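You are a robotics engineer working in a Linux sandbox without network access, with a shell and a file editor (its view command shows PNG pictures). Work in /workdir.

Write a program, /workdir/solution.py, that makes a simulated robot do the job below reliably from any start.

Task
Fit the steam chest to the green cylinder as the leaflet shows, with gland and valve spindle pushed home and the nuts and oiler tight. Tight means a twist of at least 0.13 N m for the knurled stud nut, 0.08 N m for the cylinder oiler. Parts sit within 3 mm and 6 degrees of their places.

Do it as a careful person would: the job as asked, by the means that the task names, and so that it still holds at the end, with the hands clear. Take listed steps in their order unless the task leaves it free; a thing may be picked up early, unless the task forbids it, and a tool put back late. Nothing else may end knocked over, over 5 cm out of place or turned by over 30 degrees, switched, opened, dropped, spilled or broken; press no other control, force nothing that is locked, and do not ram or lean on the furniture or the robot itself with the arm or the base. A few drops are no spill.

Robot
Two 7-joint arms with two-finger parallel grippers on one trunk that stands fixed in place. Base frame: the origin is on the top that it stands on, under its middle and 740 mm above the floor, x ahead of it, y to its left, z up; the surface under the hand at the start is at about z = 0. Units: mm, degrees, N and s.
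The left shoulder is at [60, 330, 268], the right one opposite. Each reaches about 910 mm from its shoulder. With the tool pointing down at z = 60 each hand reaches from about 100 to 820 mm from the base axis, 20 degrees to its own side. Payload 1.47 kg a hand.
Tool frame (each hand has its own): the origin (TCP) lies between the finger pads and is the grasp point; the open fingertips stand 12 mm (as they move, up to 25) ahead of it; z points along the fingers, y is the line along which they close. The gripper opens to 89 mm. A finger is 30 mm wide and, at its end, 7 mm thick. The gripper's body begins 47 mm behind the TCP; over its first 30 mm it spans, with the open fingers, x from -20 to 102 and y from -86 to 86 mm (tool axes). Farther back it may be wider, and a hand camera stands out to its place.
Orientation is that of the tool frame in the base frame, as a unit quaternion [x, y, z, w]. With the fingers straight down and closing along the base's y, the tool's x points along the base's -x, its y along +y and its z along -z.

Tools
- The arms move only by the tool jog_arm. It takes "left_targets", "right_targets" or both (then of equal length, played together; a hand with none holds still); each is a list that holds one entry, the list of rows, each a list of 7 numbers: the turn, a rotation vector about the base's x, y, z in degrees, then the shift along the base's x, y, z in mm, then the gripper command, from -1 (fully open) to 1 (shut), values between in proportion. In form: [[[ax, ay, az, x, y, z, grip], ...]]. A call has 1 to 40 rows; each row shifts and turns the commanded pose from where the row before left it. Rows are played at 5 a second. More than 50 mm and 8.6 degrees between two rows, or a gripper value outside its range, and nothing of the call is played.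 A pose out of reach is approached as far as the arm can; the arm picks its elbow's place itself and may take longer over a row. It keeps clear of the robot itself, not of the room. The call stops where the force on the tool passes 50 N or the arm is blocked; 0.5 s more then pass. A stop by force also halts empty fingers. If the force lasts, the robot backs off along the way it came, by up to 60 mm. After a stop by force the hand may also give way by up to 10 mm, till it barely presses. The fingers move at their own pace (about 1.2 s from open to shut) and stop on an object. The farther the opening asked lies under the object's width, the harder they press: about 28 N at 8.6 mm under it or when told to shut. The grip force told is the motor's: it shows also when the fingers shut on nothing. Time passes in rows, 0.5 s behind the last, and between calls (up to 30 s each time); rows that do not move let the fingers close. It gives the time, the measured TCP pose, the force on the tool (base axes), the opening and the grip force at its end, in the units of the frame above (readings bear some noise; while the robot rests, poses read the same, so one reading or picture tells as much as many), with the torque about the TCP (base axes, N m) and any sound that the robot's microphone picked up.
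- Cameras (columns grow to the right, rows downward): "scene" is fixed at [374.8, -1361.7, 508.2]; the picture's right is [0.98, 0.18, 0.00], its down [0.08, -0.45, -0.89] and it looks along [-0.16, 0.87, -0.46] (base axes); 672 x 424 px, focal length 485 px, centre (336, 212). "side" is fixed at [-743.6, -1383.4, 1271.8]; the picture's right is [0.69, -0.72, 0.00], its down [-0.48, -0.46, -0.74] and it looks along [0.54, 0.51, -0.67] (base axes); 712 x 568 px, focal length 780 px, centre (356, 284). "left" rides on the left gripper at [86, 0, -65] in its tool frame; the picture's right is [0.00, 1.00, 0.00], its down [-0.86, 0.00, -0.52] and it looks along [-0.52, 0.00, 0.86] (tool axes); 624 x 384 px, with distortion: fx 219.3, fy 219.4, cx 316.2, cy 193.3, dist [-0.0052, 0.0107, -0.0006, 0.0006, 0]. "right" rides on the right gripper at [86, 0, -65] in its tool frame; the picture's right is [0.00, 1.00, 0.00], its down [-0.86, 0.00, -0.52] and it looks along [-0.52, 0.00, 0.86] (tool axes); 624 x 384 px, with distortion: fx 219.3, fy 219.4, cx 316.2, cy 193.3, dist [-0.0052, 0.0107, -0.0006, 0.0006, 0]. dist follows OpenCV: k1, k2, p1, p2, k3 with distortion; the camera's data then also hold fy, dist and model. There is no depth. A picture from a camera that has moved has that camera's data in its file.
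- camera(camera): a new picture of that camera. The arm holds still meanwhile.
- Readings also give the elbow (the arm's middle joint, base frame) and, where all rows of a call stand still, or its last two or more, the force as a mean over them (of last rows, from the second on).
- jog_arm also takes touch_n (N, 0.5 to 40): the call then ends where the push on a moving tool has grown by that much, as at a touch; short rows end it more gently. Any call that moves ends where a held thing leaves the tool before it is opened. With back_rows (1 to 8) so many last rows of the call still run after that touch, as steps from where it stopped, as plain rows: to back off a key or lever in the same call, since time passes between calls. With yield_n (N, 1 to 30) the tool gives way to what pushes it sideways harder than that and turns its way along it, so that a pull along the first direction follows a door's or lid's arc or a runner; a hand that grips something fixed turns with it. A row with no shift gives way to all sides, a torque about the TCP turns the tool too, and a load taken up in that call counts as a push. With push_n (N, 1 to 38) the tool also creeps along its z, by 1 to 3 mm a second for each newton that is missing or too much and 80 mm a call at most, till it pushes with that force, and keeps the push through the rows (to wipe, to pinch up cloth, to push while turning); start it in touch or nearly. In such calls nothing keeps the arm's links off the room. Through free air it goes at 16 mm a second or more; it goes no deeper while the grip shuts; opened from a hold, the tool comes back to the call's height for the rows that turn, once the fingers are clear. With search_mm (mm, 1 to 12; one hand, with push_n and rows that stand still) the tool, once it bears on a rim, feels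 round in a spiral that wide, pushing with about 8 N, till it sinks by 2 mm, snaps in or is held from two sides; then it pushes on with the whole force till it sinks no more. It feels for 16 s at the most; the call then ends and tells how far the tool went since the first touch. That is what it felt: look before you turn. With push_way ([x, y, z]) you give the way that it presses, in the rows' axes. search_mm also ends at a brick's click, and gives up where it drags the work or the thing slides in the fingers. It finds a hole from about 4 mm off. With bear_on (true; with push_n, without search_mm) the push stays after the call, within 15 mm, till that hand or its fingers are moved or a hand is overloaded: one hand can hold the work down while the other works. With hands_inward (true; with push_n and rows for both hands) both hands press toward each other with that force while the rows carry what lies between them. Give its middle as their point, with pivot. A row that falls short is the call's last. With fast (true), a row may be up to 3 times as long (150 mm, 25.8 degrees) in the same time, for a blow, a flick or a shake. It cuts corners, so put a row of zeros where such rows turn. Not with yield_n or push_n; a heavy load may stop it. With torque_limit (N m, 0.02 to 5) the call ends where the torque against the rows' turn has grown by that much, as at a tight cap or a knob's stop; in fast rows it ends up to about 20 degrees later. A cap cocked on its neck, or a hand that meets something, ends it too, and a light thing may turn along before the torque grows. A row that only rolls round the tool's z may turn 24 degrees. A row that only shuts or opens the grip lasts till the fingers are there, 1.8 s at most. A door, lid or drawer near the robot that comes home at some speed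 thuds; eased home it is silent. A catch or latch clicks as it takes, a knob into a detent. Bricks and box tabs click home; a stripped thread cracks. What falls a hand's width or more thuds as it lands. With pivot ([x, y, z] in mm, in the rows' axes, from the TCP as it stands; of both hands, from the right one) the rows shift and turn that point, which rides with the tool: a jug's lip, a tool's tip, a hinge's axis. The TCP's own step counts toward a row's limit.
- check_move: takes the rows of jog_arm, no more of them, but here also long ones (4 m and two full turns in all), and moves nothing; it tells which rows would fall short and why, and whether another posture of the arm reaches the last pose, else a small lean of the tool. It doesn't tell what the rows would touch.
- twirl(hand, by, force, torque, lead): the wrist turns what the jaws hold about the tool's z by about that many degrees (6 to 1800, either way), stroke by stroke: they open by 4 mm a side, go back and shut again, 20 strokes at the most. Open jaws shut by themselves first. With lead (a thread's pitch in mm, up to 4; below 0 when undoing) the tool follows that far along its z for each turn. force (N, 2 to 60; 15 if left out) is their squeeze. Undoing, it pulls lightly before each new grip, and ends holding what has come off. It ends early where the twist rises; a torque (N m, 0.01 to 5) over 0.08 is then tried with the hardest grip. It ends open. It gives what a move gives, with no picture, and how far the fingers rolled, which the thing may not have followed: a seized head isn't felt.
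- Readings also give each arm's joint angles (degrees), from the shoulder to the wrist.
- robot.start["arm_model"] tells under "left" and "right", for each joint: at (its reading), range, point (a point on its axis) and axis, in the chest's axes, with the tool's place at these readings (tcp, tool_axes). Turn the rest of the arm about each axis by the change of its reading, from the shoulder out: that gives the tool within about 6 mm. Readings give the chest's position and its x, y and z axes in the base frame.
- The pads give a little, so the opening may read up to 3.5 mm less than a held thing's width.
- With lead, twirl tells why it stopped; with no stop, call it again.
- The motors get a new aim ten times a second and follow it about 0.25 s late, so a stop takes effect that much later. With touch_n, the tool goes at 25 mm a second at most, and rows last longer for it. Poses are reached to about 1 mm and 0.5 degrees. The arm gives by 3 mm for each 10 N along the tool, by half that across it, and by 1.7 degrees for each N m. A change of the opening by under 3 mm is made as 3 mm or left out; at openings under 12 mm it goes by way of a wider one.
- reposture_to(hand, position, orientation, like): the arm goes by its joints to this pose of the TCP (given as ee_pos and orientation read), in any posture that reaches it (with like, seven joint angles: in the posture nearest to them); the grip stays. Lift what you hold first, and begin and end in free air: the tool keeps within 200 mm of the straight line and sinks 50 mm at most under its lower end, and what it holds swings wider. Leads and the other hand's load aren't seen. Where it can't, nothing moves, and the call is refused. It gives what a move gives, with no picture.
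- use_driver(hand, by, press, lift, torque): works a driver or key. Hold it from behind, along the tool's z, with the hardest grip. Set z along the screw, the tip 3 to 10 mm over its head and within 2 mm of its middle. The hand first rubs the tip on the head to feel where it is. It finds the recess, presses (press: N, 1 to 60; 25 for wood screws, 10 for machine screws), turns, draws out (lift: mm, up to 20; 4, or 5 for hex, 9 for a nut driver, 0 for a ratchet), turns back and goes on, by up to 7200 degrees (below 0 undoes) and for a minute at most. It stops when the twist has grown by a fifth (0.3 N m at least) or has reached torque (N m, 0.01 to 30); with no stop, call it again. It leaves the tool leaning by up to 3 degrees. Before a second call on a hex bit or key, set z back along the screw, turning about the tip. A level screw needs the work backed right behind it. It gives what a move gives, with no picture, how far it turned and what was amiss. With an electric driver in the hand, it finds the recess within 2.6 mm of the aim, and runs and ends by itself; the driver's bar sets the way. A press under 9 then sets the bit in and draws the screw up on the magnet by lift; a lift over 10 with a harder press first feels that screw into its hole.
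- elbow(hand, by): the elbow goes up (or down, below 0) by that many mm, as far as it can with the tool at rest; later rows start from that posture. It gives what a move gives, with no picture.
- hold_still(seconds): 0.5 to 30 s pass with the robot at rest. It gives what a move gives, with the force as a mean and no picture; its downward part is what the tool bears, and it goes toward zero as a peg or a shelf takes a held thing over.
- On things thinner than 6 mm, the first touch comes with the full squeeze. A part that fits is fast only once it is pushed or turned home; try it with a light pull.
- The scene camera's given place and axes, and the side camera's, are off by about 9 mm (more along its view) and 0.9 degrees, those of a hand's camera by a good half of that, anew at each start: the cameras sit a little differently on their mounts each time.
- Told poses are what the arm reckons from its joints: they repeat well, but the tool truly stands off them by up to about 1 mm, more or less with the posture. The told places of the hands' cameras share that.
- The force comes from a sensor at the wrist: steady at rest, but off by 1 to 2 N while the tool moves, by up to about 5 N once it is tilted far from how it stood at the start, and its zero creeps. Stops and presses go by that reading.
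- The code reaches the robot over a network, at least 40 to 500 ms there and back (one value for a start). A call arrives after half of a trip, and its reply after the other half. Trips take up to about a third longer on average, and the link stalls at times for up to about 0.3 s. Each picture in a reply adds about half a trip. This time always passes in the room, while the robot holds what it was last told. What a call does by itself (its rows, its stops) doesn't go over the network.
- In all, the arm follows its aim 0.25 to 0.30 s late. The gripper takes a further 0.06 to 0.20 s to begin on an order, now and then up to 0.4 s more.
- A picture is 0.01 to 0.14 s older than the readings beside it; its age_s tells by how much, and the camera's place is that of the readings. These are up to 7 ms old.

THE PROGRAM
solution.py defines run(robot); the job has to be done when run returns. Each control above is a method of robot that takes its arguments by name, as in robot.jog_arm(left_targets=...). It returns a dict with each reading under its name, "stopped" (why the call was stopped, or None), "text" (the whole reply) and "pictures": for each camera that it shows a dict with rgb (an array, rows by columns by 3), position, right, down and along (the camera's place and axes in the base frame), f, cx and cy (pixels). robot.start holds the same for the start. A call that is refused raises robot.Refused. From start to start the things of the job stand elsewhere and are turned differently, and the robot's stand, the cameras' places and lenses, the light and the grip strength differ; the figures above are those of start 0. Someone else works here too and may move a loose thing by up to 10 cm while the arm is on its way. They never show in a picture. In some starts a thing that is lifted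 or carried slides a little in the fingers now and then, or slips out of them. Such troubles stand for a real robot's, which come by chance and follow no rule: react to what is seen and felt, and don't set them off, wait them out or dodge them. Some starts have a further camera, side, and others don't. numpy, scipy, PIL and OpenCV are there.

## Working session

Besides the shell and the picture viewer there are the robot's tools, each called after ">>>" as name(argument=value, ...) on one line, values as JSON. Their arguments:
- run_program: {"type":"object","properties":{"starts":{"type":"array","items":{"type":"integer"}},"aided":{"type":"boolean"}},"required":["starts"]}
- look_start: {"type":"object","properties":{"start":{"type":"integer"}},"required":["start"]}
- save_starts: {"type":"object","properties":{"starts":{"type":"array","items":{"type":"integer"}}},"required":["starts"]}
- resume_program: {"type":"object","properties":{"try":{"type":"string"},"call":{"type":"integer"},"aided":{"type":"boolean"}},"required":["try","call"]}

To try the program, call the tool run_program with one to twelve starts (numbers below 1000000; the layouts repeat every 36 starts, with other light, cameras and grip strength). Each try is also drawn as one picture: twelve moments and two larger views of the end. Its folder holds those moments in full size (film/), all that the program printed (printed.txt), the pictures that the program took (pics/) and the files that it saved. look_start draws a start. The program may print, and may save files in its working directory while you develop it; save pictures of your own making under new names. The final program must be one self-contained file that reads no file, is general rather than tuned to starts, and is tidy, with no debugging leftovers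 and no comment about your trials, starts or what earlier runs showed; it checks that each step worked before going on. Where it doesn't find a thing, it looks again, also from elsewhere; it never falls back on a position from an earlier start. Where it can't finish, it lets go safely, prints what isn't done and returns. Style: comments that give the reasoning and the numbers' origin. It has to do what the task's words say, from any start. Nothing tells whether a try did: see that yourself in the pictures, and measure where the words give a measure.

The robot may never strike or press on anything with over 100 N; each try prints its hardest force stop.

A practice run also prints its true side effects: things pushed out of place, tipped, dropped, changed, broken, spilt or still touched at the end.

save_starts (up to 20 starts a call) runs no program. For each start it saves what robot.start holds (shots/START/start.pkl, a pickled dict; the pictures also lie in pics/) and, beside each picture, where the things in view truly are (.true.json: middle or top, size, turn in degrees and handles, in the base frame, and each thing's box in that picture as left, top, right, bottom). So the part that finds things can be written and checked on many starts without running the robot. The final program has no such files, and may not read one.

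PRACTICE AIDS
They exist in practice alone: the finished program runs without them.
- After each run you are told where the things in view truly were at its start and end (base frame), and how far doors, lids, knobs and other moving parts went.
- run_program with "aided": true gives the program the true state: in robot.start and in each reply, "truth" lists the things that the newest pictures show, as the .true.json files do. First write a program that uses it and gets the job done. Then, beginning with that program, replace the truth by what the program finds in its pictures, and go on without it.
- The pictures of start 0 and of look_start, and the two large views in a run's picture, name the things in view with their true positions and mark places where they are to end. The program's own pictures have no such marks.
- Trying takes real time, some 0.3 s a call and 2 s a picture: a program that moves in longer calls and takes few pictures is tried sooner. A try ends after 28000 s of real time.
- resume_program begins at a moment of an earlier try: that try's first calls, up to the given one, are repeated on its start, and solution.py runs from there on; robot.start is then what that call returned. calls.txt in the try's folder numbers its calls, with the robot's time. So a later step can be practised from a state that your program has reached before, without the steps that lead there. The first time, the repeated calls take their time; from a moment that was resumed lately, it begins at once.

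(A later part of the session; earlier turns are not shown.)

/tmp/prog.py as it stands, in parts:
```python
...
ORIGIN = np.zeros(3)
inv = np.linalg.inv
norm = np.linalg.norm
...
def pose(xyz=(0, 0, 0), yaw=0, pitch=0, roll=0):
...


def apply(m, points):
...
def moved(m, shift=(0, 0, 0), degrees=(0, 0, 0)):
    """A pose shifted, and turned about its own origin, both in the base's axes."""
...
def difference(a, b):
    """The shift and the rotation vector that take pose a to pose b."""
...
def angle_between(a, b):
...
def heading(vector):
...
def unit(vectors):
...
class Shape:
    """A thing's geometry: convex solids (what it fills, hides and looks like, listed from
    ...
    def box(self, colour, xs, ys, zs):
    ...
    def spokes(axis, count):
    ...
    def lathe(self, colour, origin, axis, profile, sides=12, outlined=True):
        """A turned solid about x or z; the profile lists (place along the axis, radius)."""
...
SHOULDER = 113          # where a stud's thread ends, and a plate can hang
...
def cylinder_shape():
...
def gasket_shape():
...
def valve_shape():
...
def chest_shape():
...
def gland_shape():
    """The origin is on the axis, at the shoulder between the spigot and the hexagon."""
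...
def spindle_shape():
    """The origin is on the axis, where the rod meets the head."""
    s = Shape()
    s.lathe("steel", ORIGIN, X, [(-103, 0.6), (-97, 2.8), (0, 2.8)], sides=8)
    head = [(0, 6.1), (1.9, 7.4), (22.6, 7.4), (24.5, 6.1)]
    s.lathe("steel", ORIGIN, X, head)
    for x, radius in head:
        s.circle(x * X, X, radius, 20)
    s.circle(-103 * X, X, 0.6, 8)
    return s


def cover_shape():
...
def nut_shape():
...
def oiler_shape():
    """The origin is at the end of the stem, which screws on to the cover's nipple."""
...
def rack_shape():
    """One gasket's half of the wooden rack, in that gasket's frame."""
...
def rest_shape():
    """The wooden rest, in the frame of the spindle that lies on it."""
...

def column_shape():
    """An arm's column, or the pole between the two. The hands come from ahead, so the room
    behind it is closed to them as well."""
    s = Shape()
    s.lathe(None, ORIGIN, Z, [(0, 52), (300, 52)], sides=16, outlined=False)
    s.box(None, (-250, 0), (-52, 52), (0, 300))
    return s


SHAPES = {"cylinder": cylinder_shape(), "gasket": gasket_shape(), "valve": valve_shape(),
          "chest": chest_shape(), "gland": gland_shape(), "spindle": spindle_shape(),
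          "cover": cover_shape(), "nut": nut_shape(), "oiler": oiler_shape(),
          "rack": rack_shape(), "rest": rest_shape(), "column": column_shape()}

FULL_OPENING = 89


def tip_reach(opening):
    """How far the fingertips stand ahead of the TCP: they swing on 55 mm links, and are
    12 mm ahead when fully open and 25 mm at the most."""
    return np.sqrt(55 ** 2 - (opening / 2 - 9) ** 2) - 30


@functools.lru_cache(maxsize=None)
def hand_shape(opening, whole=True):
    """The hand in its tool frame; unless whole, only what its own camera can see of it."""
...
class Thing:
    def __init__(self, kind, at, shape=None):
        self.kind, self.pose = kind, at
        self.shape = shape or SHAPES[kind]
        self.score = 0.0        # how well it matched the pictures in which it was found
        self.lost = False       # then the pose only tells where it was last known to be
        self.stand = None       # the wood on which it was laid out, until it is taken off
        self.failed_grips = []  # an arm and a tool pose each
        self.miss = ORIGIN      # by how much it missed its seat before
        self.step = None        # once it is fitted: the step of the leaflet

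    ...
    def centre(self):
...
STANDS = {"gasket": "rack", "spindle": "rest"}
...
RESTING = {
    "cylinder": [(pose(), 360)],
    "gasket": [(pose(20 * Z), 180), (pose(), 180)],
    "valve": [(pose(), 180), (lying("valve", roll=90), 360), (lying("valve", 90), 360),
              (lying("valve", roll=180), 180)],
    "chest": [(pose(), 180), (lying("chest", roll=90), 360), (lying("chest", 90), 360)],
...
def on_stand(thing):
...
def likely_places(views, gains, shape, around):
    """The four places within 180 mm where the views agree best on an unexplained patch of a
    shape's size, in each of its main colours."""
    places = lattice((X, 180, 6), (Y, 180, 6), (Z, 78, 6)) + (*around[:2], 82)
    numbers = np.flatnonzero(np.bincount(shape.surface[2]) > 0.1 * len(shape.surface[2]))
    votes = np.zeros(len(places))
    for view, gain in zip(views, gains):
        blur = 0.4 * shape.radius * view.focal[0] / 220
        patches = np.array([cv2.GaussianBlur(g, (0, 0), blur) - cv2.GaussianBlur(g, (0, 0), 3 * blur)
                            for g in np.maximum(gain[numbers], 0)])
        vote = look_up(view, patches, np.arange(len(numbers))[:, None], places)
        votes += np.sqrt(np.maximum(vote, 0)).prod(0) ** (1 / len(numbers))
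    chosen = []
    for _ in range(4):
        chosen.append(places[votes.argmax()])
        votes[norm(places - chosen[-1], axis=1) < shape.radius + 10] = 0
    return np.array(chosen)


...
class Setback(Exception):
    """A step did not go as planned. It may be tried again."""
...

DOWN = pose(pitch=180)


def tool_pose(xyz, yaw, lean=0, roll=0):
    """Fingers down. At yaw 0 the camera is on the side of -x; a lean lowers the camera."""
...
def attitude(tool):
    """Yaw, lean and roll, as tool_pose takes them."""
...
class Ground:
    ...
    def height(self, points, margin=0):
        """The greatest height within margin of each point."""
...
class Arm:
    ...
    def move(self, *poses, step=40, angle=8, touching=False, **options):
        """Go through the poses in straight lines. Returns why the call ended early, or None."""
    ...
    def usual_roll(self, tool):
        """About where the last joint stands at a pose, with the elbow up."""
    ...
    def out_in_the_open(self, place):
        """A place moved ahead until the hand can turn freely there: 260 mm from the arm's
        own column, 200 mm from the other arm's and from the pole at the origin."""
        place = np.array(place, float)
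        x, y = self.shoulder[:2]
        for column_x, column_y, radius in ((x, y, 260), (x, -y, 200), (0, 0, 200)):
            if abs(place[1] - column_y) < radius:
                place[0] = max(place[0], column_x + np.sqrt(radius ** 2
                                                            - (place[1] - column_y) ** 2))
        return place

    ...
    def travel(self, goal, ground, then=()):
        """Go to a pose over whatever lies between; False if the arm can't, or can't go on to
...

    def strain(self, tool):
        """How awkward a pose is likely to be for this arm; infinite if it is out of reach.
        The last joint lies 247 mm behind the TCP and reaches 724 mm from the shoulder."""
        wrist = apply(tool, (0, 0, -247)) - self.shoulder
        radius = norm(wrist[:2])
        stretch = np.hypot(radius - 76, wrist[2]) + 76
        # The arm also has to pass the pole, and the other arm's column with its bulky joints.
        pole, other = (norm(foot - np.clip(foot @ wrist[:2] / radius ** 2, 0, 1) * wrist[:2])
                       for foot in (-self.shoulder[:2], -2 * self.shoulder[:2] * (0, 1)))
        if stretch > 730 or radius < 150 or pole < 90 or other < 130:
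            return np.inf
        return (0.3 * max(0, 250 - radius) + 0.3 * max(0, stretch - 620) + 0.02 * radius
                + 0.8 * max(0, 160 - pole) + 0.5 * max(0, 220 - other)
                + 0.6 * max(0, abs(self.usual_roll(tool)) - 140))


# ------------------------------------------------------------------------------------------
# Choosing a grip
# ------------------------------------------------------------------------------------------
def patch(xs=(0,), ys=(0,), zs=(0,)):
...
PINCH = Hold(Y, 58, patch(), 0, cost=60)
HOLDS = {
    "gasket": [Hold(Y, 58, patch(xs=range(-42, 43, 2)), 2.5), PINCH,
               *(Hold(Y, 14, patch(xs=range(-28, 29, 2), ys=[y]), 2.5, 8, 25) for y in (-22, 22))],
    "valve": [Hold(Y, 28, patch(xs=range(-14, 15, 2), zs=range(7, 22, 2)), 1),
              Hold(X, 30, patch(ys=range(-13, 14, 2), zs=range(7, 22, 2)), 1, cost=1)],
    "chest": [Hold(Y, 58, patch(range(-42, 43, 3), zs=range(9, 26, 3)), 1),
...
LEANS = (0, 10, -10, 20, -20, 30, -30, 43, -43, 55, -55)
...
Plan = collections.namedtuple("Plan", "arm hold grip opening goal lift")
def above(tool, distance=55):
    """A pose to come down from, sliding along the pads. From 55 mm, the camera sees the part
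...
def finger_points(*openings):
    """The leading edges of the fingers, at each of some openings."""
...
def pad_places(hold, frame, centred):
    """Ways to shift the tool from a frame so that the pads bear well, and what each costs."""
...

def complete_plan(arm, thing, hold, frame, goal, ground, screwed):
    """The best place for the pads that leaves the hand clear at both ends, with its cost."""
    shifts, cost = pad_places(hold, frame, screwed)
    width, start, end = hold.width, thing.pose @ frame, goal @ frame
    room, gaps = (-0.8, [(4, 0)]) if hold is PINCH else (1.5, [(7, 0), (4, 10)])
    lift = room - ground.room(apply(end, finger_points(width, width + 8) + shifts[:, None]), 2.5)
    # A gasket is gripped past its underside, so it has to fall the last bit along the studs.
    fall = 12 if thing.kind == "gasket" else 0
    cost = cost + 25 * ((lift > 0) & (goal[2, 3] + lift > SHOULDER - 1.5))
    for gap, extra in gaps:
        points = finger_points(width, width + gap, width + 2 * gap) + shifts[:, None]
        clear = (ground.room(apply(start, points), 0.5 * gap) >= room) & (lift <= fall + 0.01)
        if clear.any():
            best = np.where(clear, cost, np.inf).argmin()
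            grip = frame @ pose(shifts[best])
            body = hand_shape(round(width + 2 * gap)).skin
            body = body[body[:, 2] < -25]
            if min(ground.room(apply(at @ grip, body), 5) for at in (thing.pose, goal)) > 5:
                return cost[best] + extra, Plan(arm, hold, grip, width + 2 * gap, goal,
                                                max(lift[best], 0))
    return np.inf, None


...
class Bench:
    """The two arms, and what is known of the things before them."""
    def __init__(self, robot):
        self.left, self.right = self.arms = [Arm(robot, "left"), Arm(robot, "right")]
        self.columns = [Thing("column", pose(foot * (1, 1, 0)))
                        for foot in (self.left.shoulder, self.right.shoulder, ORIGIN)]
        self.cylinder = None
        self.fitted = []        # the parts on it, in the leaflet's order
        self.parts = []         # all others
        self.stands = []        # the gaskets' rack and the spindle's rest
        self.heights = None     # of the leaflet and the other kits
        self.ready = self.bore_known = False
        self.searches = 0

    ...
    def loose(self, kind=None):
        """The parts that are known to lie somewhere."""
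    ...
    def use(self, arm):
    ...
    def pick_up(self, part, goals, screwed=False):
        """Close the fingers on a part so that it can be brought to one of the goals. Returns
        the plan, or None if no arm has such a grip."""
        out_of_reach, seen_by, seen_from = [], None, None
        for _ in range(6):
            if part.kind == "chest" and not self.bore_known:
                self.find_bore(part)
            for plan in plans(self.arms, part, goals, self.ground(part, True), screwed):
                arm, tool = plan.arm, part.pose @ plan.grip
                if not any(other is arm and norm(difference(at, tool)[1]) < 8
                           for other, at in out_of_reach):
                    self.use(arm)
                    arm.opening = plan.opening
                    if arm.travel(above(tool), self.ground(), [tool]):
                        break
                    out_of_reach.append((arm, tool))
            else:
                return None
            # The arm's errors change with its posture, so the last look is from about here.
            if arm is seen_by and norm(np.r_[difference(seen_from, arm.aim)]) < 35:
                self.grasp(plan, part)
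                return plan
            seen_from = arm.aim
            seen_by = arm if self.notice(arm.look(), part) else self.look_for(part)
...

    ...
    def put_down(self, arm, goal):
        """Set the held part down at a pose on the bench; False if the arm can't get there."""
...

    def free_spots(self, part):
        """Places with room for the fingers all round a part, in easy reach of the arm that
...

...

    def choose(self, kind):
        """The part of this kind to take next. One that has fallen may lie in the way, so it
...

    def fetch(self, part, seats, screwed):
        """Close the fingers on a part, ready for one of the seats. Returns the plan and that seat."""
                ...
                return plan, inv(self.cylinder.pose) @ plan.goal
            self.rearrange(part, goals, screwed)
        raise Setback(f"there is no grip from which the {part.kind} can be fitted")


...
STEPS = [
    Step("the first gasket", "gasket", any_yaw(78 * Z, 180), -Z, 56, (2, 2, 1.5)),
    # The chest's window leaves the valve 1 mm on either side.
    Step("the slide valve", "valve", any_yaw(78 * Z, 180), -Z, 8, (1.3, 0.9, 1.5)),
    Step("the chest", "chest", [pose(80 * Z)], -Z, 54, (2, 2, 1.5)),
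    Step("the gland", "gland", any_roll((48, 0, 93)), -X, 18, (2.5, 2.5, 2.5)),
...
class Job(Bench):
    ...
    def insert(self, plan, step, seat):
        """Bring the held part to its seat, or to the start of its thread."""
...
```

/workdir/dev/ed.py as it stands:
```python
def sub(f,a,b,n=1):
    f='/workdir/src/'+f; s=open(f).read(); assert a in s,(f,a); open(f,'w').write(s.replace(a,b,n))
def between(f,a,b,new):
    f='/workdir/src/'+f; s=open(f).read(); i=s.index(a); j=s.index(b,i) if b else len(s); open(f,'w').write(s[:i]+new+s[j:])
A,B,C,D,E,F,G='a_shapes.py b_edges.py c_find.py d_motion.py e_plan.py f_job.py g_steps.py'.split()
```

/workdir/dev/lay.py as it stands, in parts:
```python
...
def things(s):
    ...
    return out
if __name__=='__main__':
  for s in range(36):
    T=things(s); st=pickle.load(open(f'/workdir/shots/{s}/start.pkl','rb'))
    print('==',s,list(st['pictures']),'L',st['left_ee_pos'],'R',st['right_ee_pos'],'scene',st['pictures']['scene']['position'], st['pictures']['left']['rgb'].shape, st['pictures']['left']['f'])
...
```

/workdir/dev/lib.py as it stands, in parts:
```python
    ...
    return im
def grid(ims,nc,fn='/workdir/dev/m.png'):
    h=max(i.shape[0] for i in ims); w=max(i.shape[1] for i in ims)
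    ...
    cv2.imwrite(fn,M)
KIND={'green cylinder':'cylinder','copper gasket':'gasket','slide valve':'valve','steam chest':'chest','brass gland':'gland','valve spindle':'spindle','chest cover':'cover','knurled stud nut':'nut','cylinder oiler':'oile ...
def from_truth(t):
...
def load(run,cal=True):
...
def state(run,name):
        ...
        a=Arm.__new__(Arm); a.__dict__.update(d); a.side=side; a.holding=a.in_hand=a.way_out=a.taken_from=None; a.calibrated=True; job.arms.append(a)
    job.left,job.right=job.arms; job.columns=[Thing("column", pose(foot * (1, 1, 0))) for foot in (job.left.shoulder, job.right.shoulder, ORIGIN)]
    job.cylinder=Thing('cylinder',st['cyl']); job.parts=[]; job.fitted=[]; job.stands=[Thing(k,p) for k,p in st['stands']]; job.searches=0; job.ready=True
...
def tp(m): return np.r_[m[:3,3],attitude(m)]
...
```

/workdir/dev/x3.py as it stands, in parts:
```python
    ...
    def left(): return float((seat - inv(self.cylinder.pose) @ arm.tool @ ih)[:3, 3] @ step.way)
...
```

```bash
cd /workdir; for r in 0 13; do grep -E "twirl|^=====" runs/045_start$r/log.txt | grep -v "#" | awk '/^===== (8|9|10|11|12) /{f=1} f' | sed -E "s/.*'by': ([0-9]+).*'torque': ([0-9.]+).*\} +\[ *([-0-9.]+) +([-0-9.]+) +([-0-9.]+).* T (\[[^]]*\]).* el [0-9]+ (.*)/\1 \2 z\5 \7/" | sed -E 's/the twist rose to the torque[^[]*/ROSE /; s/fingers rolled/r/; s/cpu.*//; s/\x27//g' | cut -c1-110 | awk '/^=====/{printf "\n%s: ",$3 $4; next}{printf "%s | ",$0}' | cut -c1-900; done; grep -h twirl runs/045_start0/log.txt | head -2 | cut -c1-600
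```

```text
nut1: 1200 0.16 z149.  [r: 930.0, strokes: 6] | 1200 0.16 z146.7  [r: 960.0, strokes: 6] | 1200 0.16 z145.3 the twist at the wrist rose to the torque asked for [r: 259.0, strokes: 5] | 1200 0.16 z145.2 the twist at the wrist rose to the torque asked for [r: 2.0, strokes: 2] | 
nut2: 1200 0.16 z147.3  [r: 1030.0, strokes: 7] | 1200 0.16 z145.8  [r: 900.0, strokes: 6] | 1200 0.16 z145.4 the twist at the wrist rose to the torque asked for [r: 197.0, strokes: 4] | 1200 0.16 z145.1 the twist at the wrist rose to the torque asked for [r: 12.0, strokes: 2] | 120 0.16 z144.1  [r: 120.0, strokes: 3] | 120 0.19 z143.3  [r: 120.0, strokes: 4] | 120 0.22 z144.1  [r: 120.0, strokes: 3] | 
nut3: 1200 0.16 z148.2  [r: 970.0, strokes: 6] | 1200 0.16 z146.4  [r: 1080.0, strokes: 7] | 1200 0.16 z146. the twist at the wrist rose to the torque asked for [r: 109.0, strokes: 3] | 1200 0.16 z145.8 the twist at the wrist rose to the torque asked for [r: 1.0, strokes: 2] | 
nut4: 1200 0.16 z145.9  [r: 1150.0, strokes: 7] | 1200 0.16 z142.4  [r: 900.0, strokes: 6] | 1200 0.16 z144.8 the twist at the wrist rose to the torque asked for [r: 110.0, strokes: 4] | 1200 0.16 z144.5 the twist at the wrist rose to the torque asked for [r: 17.0, strokes: 2] | 120 0.16 z145.4 the twist at the wrist rose to the torque asked for [r: 2.0, strokes: 2] | 120 0.19 z144.8 the twist at the wrist rose to the torque asked for [r: 1.0, strokes: 2] | 120 0.22 z145.  [r: 120.0, strokes: 2] | 
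theoiler: 1200 0.12 z164.8  [r: 1060.0, strokes: 7] | 1200 0.12 z165.4 the twist at the wrist rose to the torque asked for [r: 10.0, strokes: 2] | 1200 0.12 z165.2 the twist at the wrist rose to the torque asked for [r: 1.0, strokes: 2] | 120 0.12 z165. the twist at the wrist rose to the torque asked for [r: 1.0, strokes: 2] | 120 0.15 z164.9 the twist at the wrist rose to the torque asked for [r: 1.0, strokes: 2] | 
thevalve: 

nut1: 1200 0.16 z147.6  [r: 1130.0, strokes: 7] | 1200 0.16 z144.7 the twist at the wrist rose to the torque asked for [r: 1022.0, strokes: 8] | 1200 0.16 z144. the twist at the wrist rose to the torque asked for [r: 144.0, strokes: 4] | 
nut2: 1200 0.16 z146.3  [r: 1050.0, strokes: 7] | 1200 0.16 z142.  [r: 1080.0, strokes: 7] | 1200 0.16 z145.3 the twist at the wrist rose to the torque asked for [r: 55.0, strokes: 2] | 1200 0.16 z145. the twist at the wrist rose to the torque asked for [r: 2.0, strokes: 2] | 120 0.16 z144.3  [r: 120.0, strokes: 2] | 120 0.19 z144.1  [r: 120.0, strokes: 3] | 120 0.22 z144.8  [r: 120.0, strokes: 2] | 
nut3: 1200 0.16 z145.8  [r: 970.0, strokes: 6] | 1200 0.16 z143.  [r: 900.0, strokes: 6] | 1200 0.16 z144.4 the twist at the wrist rose to the torque asked for [r: 285.0, strokes: 5] | 1200 0.16 z143.7 the twist at the wrist rose to the torque asked for [r: 88.0, strokes: 3] | 
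nut4: 
nut4: 1200 0.16 z146.1  [r: 1170.0, strokes: 7] | 1200 0.16 z143.1  [r: 900.0, strokes: 6] | 1200 0.16 z143.6 the twist at the wrist rose to the torque asked for [r: 97.0, strokes: 4] | 1200 0.16 z143.4 the twist at the wrist rose to the torque asked for [r: 1.0, strokes: 2] | 120 0.16 z143.8 the twist at the wrist rose to the torque asked for [r: 47.0, strokes: 2] | 120 0.19 z143.6  [r: 120.0, strokes: 5] | 120 0.22 z143.2  [r: 120.0, strokes: 4] | 
theoiler: 
theoiler: 
theoiler: 
theoiler: 
theoiler: 1200 0.12 z166.4 the twist at the wrist rose to the torque asked for [r: 1057.0, strokes: 8] | 1200 0.12 z166.3 the twist at the wrist rose to the torque asked for [r: 2.0, strokes: 2] | 120 0.12 z165.2 the twist at the wrist rose to the torque asked for [r: 2.0, strokes: 2] | 120 0.15 z165.1 the twist at the wrist rose to the torque asked for [r: 2.0, strokes: 2] | 
thevalve: 
416 900s twirl r  {'by': 1200, 'force': 20, 'torque': 0.16, 'lead': 0.8} [ 317.4 -525.2  149.    -0.9   -0.     0.6] e [1.1 0.1 0.5] F [0.3, -0.6, 0.4] T [0.08, 0.04, 0.01] w 28.1 J7 144.1 el 559  ['fingers rolled: 930.0', 'strokes: 6']
   # twirl 4.9 0
```

```bash
cd /workdir/dev; cp -r ../src /tmp/src_045; cat lay.py; cat > /tmp/e1.py <<'EOF'
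import sys; sys.path.insert(0,'/workdir/dev')
from ed import *
between(A,'def column_shape','FULL_OPENING = 89','''def column_shape():
    """An arm's column. The hands come from ahead, so the room behind it is closed to them too."""
    s = Shape()
    s.lathe(None, ORIGIN, Z, [(0, 58), (300, 58)], sides=16, outlined=False)
    s.box(None, (-250, 0), (-58, 58), (0, 300))
    return s


def mast_shape():
    """The robot's mast at the origin: a round foot, a plate, and a pole that leans back."""
    s = Shape()
    s.lathe(None, ORIGIN, Z, [(0, 48), (110, 48)], outlined=False)
    s.box(None, (-110, 78), (-27, 27), (0, 110))
    s.box(None, (-250, -10), (-20, 20), (0, 300))
    return s


SHAPES = {"cylinder": cylinder_shape(), "gasket": gasket_shape(), "valve": valve_shape(),
          "chest": chest_shape(), "gland": gland_shape(), "spindle": spindle_shape(),
          "cover": cover_shape(), "nut": nut_shape(), "oiler": oiler_shape(),
          "rack": rack_shape(), "rest": rest_shape(), "column": column_shape(),
          "mast": mast_shape()}

''')
between(A,'    head = [(0, 6.1)','    for x, radius in head','''    head = [(0, 5.9), (1.4, 7.4), (23.6, 7.4), (25, 5.9)]
    s.lathe("steel", ORIGIN, X, head[:3])
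    s.lathe(None, ORIGIN, X, head[2:])          # the end face mirrors the room
''')
sub(A,'''        self.miss = ORIGIN      # by how much it missed its seat before
''','')
between(D,'    def strain(self',None,'''    def strain(self, tool):
        """How awkward a pose is likely to be for this arm; infinite if it is out of reach."""
        return self.strain_at(apply(tool, -WRIST * Z)) + 0.6 * max(0, abs(self.usual_roll(tool)) - 140)

    def strain_at(self, wrist):
        """The same for a place of the last joint. That reaches 724 mm from the shoulder, and
        check_move lets it come no nearer than some 190 mm to either column's axis."""
        wrist = wrist - self.shoulder
        radius = norm(wrist[:2])
        stretch = np.hypot(radius - 76, wrist[2]) + 76
        # The forearm also has to pass the mast, and the other arm's column with its bulky joints.
        mast, other = (norm(foot - np.clip(foot @ wrist[:2] / radius ** 2, 0, 1) * wrist[:2])
                       for foot in ((-50, 0) - self.shoulder[:2], -2 * self.shoulder[:2] * (0, 1)))
        if stretch > 730 or min(radius, other) < 180 or mast < 80:
            return np.inf
        return (0.6 * max(0, 250 - radius) + 0.3 * max(0, stretch - 620) + 0.02 * radius
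                + 0.8 * max(0, 160 - mast) + 0.6 * max(0, 260 - other))
''')
sub(D,'''DOWN = pose(pitch=180)
''','''DOWN = pose(pitch=180)
WRIST = 247             # how far the last joint lies behind the TCP
''')
sub(D,"from the pole at the origin","from the mast at the origin")
between(E,'def complete_plan',None,'''def ways_to_take(thing, hold, frame, ground, screwed):
    """Where the pads can go so that the hand is clear of what is around a part: rows of a cost,
    an opening and a shift from the frame."""
    shifts, cost = pad_places(hold, frame, screwed)
    start, rows = thing.pose @ frame, [np.zeros((0, 5))]
    for gap, extra in [(4, 0)] if hold is PINCH else [(7, 0), (4, 10)]:
        widths = hold.width + gap * np.arange(3)
        room = ground.room(apply(start, finger_points(*widths) + shifts[:, None]), 0.5 * gap)
        clear = room >= (-0.8 if hold is PINCH else 1.5)
        # The gripper's body only needs a rough check: one for every 6 mm along the pads.
        for band in np.unique(shifts[clear, 0] // 6):
            these = clear & (shifts[:, 0] // 6 == band)
            if body_clear(start @ pose(shifts[these][cost[these].argmin()]), widths[2], ground):
                rows.append(np.c_[cost + extra, 0 * cost + widths[2], shifts][these])
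    return np.vstack(rows)


def body_clear(tool, opening, ground):
    skin = hand_shape(round(opening)).skin
    return ground.room(apply(tool, skin[skin[:, 2] < -25]), 5) > 5


def complete_plan(arm, thing, hold, frame, goal, ways, ground):
    """Of the ways to take a part, the best one that is also clear at the goal, with its cost."""
    ways = ways[np.argsort(ways[:, 0])[:200]]
    points = finger_points(hold.width, hold.width + 8) + ways[:, None, 2:]
    lift = np.maximum((-0.8 if hold is PINCH else 1.5)
                      - ground.room(apply(goal @ frame, points), 2.5), 0)
    # A gasket is gripped past its underside, so it has to fall the last bit along the studs.
    cost = np.where(lift > (12 if thing.kind == "gasket" else 0) + 0.01, np.inf,
                    ways[:, 0] + 25 * ((lift > 0) & (goal[2, 3] + lift > SHOULDER - 1.5)))
    best = cost.argmin()
    grip, opening = frame @ pose(ways[best, 2:]), ways[best, 1]
    if cost[best] == np.inf or not body_clear(goal @ grip, opening, ground):
        return np.inf, None
    return cost[best], Plan(arm, hold, grip, opening, goal, lift[best])


def plans(arms, thing, goals, ground, screwed=False):
    """Ways to take a part and bring it to one of the goals, each a pose with a cost, without
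    letting go in between; the best first. One to be screwed on is gripped along its axis."""
    queue = []
    for hold, side, lean in itertools.product(HOLDS[thing.kind], (-1, 1), LEANS):
        across = side * thing.pose[:3, :3] @ hold.across
        roll = 90 - angle_between(across, Z)
        start = pose(apply(thing.pose, hold.points.mean(0)), heading(across) - 90, roll=roll) \\
            @ tool_pose(ORIGIN, 0, lean)
        frame = inv(thing.pose) @ start
        if abs(roll) > 45 or screwed and frame[2, 2] > -0.999 \\
                or hold is PINCH and not 14 < angle_between(frame[:3, 2], -Z) < 33:
            continue
        # Checking for room takes time, so it is put off until a plan's turn has come.
        ways = functools.cache(functools.partial(ways_to_take, thing, hold, frame, ground, screwed))
        # Leaning back from the spindle's head, the camera can see its tip.
        blind = thing.kind == "spindle" and (frame[0, 2] > -0.3 or frame[0, 0] < 0)
        for arm in arms:
            effort = 12 if arm.parked else min(10, 0.2 * norm(difference(arm.aim, start)[1]))
            effort += arm.strain(start) + 0.3 * abs(lean) + 0.5 * abs(roll) + 35 * blind + hold.cost
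            effort += 150 * sum(other is arm and norm(difference(at, start)[1]) < 8
                                for other, at in thing.failed_grips)
            for goal, extra in goals if effort < np.inf else ():
                end = goal @ frame
                if abs(end[2, 1]) < 0.1 and end[2, 2] < -0.5:
                    cost = effort + extra + arm.strain(end) + 0.3 * angle_between(end[:3, 2], -Z)
                    queue.append((cost, len(queue), None, (arm, thing, hold, frame, goal), ways))
    heapq.heapify(queue)
    while queue and queue[0][0] < np.inf:
        cost, number, plan, draft, ways = heapq.heappop(queue)
        if plan:
            yield plan
        elif len(ways()):
            extra, plan = complete_plan(*draft, ways(), ground)
            heapq.heappush(queue, (cost + extra, number, plan, None, None))
''')
sub(F,'''        self.columns = [Thing("column", pose(foot * (1, 1, 0)))
                        for foot in (self.left.shoulder, self.right.shoulder, ORIGIN)]
''','''        self.columns = [Thing("column", pose(arm.shoulder * (1, 1, 0))) for arm in self.arms] \\
            + [Thing("mast", pose())]
''')
between(F,'    def free_spots','    def choose','''    def crowding(self, part, spots):
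        """For each spot, a cost for what would be in the hand's way if the part lay there."""
        ground, ways = self.ground(part), Shape.spokes(Z, 16)
        taken = np.max([ground.height(spots + r * way, 12)
                        for r in np.arange(0, part.shape.radius + 45, 12) for way in ways], 0)
        tall = np.max([ground.height(spots + r * way, 20) for r in (60, 100, 140) for way in ways], 0)
        columns = np.min([norm(spots - column.pose[:3, 3], axis=1) for column in self.columns], 0)
        return 20 * taken + 2 * tall + 3 * np.maximum(0, 290 - columns)

    def free_spots(self, part):
        """Three places with room for a part, near it and in easy reach of the arm that works
        at the cylinder."""
        spots = patch(range(200, 441, 20), self.cylinder.pose[1, 3] + np.arange(-300, 301, 20))
        cost, chosen = self.crowding(part, spots) + 0.5 * norm(spots - part.centre, axis=1), []
        for spot in spots[np.argsort(cost)]:
            if len(chosen) < 3 and all(norm(spot - other) > 90 for other in chosen):
                chosen.append(spot)
        return chosen

    def rearrange(self, part):
        """Set a part down in the open, the right way up. If one move can't do that, tip it part
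        of the way, or turn it so that the hand can come at it from the side of its top."""
        places = []
        for (number, spot), (resting, _), yaw in itertools.product(
                enumerate(self.free_spots(part)), RESTING[part.kind], range(0, 360, 45)):
            at = pose(spot, yaw) @ resting
            shift, degrees = difference(part.pose, at)
            if not on_stand(part.at(at)) and (norm(shift) > 60 or norm(degrees) > 40):
                wrist = spot + WRIST * unit(at[:3, 2] + 1.1 * Z)
                cost = 10 * number + min(100, *(arm.strain_at(wrist) for arm in self.arms))
                if at[2, 2] < 0.9:
                    cost += 150 + 50 * (angle_between(at[2, :3], part.pose[2, :3]) < 20)
                places.append((at, cost))
        plan = self.pick_up(part, places)
        if plan is None:
            return self.shove(part)
        self.lift(plan.arm)
        if not self.put_down(plan.arm, plan.goal):
            raise Setback(f"the {plan.arm.side} arm finds no way")

    def shove(self, part):
        """Slide a part that the fingers can't get round some 60 mm into the open, with their
        shut tips."""
        ground, corners = self.ground(part, True), apply(part.pose, part.shape.corners)
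        ways, options = Shape.spokes(Z, 12), []
        foot = np.r_[part.centre[:2], max(corners[:, 2].min(), 0)]
        for way, crowding in zip(ways, self.crowding(part, foot * (1, 1, 0) + 60 * ways)):
            behind = foot + (((corners - foot) @ way).min() - 22) * way
            if part.stand or ground.height(corners[:, None] + np.outer((20, 35, 50, 65), way)).max() \\
                    > foot[2] + 1:
                continue
            for arm, yaw, lean in itertools.product(self.arms, range(0, 360, 30), (0, 20, -20)):
                tool = tool_pose(behind + (3 + 0.26 * abs(lean)) * Z, yaw, lean) @ pose(-tip_reach(0) * Z)
                options.append((0.2 * crowding + arm.strain(tool) + 0.3 * abs(lean) + 12 * arm.parked,
                                len(options), arm, tool, way))
        for cost, _, arm, tool, way in sorted(options):
            if cost < np.inf and all(ground.room(apply(moved(tool, d * way), hand_shape(0).skin), 3) > 1
                                     for d in (0, 25, 50, 75)):
                self.use(arm)
                arm.opening = 0
                if arm.travel(above(tool), self.ground(), [tool, moved(tool, 75 * way)]):
                    note("shove", part.kind, tp(tool), way)
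                    if not arm.move(tool, step=4, touch_n=5):
                        arm.shift(75 * way, step=4, touch_n=7)
                    pushed = max((arm.tool - tool)[:3, 3] @ way - 12, 0)
                    part.pose = moved(part.pose, pushed * way)
                    arm.move(above(moved(arm.aim, -5 * way)), step=10, touching=True)
                    return
        raise Setback(f"neither arm can get at the {part.kind}")

''')
sub(F,'''        for _ in range(4):
            if part.lost:''','''        for _ in range(6):
            if part.lost:''')
sub(F,"self.rearrange(part, goals, screwed)","self.rearrange(part)")
EOF
python /tmp/e1.py
sed -i 's/job.columns=\[Thing("column", pose(foot \* (1, 1, 0))) for foot in (job.left.shoulder, job.right.shoulder, ORIGIN)\]/job.columns=[Thing("column", pose(a.shoulder * (1, 1, 0))) for a in job.arms]+[Thing("mast",pose())]/' lib.py run.py
cat > q9.py <<'EOF'
from lib import *
import lay
class FR:
    def __init__(s,st): s.start=st
def feasible(job,arm,tool,op):
    w=apply(tool,-WRIST*Z); r=[norm((w-a.shoulder)[:2]) for a in job.arms]
    sk=apply(tool,hand_shape(round(op)).skin); sk=sk[(apply(inv(tool),sk)[:,2]>-200)&(sk[:,2]<330)]
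    return min(r)>195 and abs(arm.usual_roll(tool))<174 and min(norm((sk-a.shoulder)[:,:2],axis=1).min() for a in job.arms)>66
def rig(job,log):
    """pretend to move"""
    for a in job.arms:
        a.travel=lambda goal,g,then=(),a=a: all(feasible(job,a,t,a.opening) for t in [goal,*then]) or bool(log.append('x'))
        def mv(*p,a=a,**k): a.aim=p[-1]; a.reply=dict(a.reply,**{a.side+'_ee_pos':p[-1][:3,3]})
        a.move=mv
    job.use=lambda a:None
    def pick(part,goals,screwed=False):
        for pl in plans(job.arms,part,goals,job.ground(part,True),screwed):
            if feasible(job,pl.arm,part.pose@pl.grip,pl.opening) and feasible(job,pl.arm,pl.goal@pl.grip,pl.opening):
                log.append(f"{pl.arm.side[0]}{attitude(part.pose@pl.grip)[1]:.0f}/{attitude(pl.goal@pl.grip)[1]:.0f}"+('w' if pl.hold.cost>5 else '')+('g' if pl.opening-pl.hold.width<9 else '')+' '); part.stand=None; job.cur=part; return pl
            log.append('x')
    job.pick_up=pick; job.lift=lambda a:None
    def put(arm,goal): job.cur.pose=goal; return True
    job.put_down=put
    sh=job.shove
    def shove(p): log.append('SHOVE '); sh(p)
    job.shove=shove
def note(*a): pass
import builtins
if __name__=='__main__':
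  globals()['note']=note; Bench.shove.__globals__['note']=note
  for s in map(int,sys.argv[1:]):
    job=Job(FR(pickle.load(open(f'/workdir/shots/{s}/start.pkl','rb')))); T=[x for x in map(from_truth,lay.things(s)) if x]
    c=[t for t in T if t.kind=='cylinder']
    if not c: print(s,'no cylinder'); continue
    job.cylinder=c[0]; job.parts=[t for t in T if t.kind!='cylinder']; out=[]; log=[]; rig(job,log)
    for p in job.parts:
        if on_stand(p): p.stand=Thing(STANDS[p.kind],p.pose); job.stands.append(p.stand)
    for a in job.arms: a.parked=True
    for step in STEPS:
        P=job.loose(step.kind)
        if not P: continue
        p=min(P,key=lambda p:norm(p.centre-job.cylinder.centre)); t0=time.time(); log.clear()
        try: pl,seat=job.fetch(p,step.seats,step.twist>0)
        except Setback as e: log.append('FAIL'); seat=step.seats[0]
        txt=''.join(log).strip()
        import re; txt=re.sub(r'x{3,}',lambda m:f'x{len(m[0])}:',txt)
        if not re.fullmatch(r'[lr]-?\d+/-?\d+',txt) or time.time()-t0>5: out.append(f'{step.kind[:4]} {txt}'+(f' [{time.time()-t0:.0f}s]' if time.time()-t0>5 else ''))
        job.parts.remove(p); job.fitted.append(p); p.pose=job.cylinder.pose@seat
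    print(s,f'({len(job.fitted)})','; '.join(out),flush=True)
EOF
(python q9.py $(seq 0 17) > /tmp/a.txt 2>&1 &) ; timeout 560 python q9.py $(seq 18 35) > /tmp/b.txt 2>&1; sleep 5; cat /tmp/a.txt /tmp/b.txt
```

```text
import json,pickle,glob,numpy as np
def things(s):
    out=[]
    for f in glob.glob(f'/workdir/shots/{s}/pics/*.true.json'):
        for t in json.load(open(f))['things']:
            if not any(o['name']==t['name'] and o['centre']==t['centre'] for o in out): out.append(t)
    return out
if __name__=='__main__':
  for s in range(36):
    T=things(s); st=pickle.load(open(f'/workdir/shots/{s}/start.pkl','rb'))
    print('==',s,list(st['pictures']),'L',st['left_ee_pos'],'R',st['right_ee_pos'],'scene',st['pictures']['scene']['position'], st['pictures']['left']['rgb'].shape, st['pictures']['left']['f'])
    print('   '+'; '.join(f"{t['name'].split()[-1]} {t['centre'][0]:.0f},{t['centre'][1]:.0f} y{t['yaw']:.0f}"+(f" t{t['tilt']}" if t['tilt'] else '') for t in sorted(T,key=lambda t:t['name'])))
0 no cylinder
1 (12) nut r20/20 r0/0; oile r0/0 r30/-56 l0/0
2 (12) ches xxr30/30; nut x29:SHOVE FAIL; nut x144:r20/20 r0/0 [5s]; oile r30/-56 r0/0
3 no cylinder
4 (12) glan r30/30 r0/0; oile SHOVE x4:FAIL
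5 (12) oile r30/-56 r0/0
6 (12) oile r-55/31 r0/0
7 (12) glan r-20/-20 r0/0; nut r0/0 r0/0; oile r0/0 r30/-56 r0/0
8 (12) oile r-55/31 r0/0
9 (12) glan r10/10 r0/0; spin SHOVE FAIL; nut l10/10 l0/0; oile r30/-56 r0/0
10 (12) oile r30/-56 r0/0
11 (12) nut l0/0 l0/0; nut x5:r30/30 r0/0; oile r-55/31 r0/0
12 no cylinder
13 (12) glan x4:r-20/-20 r0/0; nut r30/30 r0/0; oile r0/0 r-55/31 r0/0
14 (12) oile r30/-56 r0/0
15 no cylinder
16 (12) gask l-20/-20w; spin x40:SHOVE FAIL; oile r-55/31 r0/0
17 (12) nut r20/20 r0/0; oile r-55/31 r0/0
18 (12) gask xl-20/-20w; ches SHOVE x4:SHOVE FAIL; oile l0/0 r-55/31 r0/0
19 (12) oile r-55/-55 r30/-56 r0/0
20 (12) oile r-55/31 r0/0
21 (12) spin xxr10/10; nut r10/10 r0/0; nut r30/30 r0/0; oile r30/-56 r0/0
22 (12) gask r0/0w; nut r-55/-55 r0/0; oile r30/-56 r0/0
23 (12) glan r0/0 r0/0; nut x189:SHOVE x4:FAIL; oile l-55/31 r0/0
24 no cylinder
25 no cylinder
26 (12) gask x4:l20/20; nut l20/20 l0/0; oile r30/-56 r0/0
27 (12) glan r-30/-30 r0/0; nut r-43/-43 r0/0; nut r20/20 r0/0; oile r-55/31 r0/0
28 (12) nut x240:r-20/-20 r0/0; nut r-30/-30 r0/0; oile r30/-56 r0/0
29 (12) gask l-20/-20w; glan l0/0 l0/0; nut r-43/-43 r0/0; oile r30/-56 r0/0
30 no cylinder
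31 (12) cove x74:SHOVE x72:SHOVE SHOVE SHOVE x8:FAIL [7s]; nut r0/0 r0/0; oile r0/0 r30/-56 r0/0
32 (12) gask l-20/-20w; glan xr0/0; spin x37:SHOVE FAIL; nut l20/20 l0/0 [5s]; oile r30/-56 r0/0
33 (12) oile SHOVE x46:SHOVE SHOVE SHOVE FAIL
34 no cylinder
35 (12) nut SHOVE FAIL; nut r10/10 r0/0; oile r-55/31 r0/0
```

```bash
cd /workdir; wc -l src/*.py; ls dev; cat dev/b.sh; ls runs | tail -5
```

```text
   443 src/a_shapes.py
   296 src/b_edges.py
   366 src/c_find.py
   317 src/d_motion.py
   153 src/e_plan.py
   476 src/f_job.py
   295 src/g_steps.py
  2346 total
L
aid.py
b.sh
base0.py
base1.py
ed.py
handpic.py
lay.py
lib.py
m.png
m1.py
m2.py
m3.py
m4.py
m5.py
m6.py
m7.py
meas.py
mont.py
mp.py
n1.py
n2.py
n3.py
n4.py
pk2png.py
q1.py
q2.py
q3.py
q4.py
q5.py
q6.py
q7.py
q8.py
q9.py
r1.py
r2.py
r3.py
r4.py
r5.py
r6.py
run.py
shim.py
t10.py
t11.py
t12.py
t13.py
t14.py
t15.py
t16.py
t17.py
t18.py
t19.py
t20.py
t21.py
t22.py
t24.py
t25.py
t26.py
t27.py
t28.py
t29.py
t30.py
t31.py
t32.py
t33.py
t34.py
t9.py
u1.py
u2.py
w1.py
w2.py
w3.py
x1.py
x2.py
x3.py
x4.py
x5.py
y1.py
y2.py
z1.py
z2.py
z3.py
z4.py
z5.py
z6.py
z7.py
z8.py
z9.py
#!/bin/bash
# b.sh [last step] [state file]
cd /workdir
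{ cat src/*.py dev/shim.py $X; echo "LAST=${1:-99}"; if [ -n "$2" ]; then python -c "
import zlib,base64,sys; print('STATE=',base64.b64encode(zlib.compress(open('$2','rb').read())))"; else echo "STATE=None"; fi; cat dev/run.py; } > solution.py
python -c "import ast;ast.parse(open('solution.py').read())" && wc -l solution.py
045_start41
045_start44
045_start5
045_start8
046_start17
```

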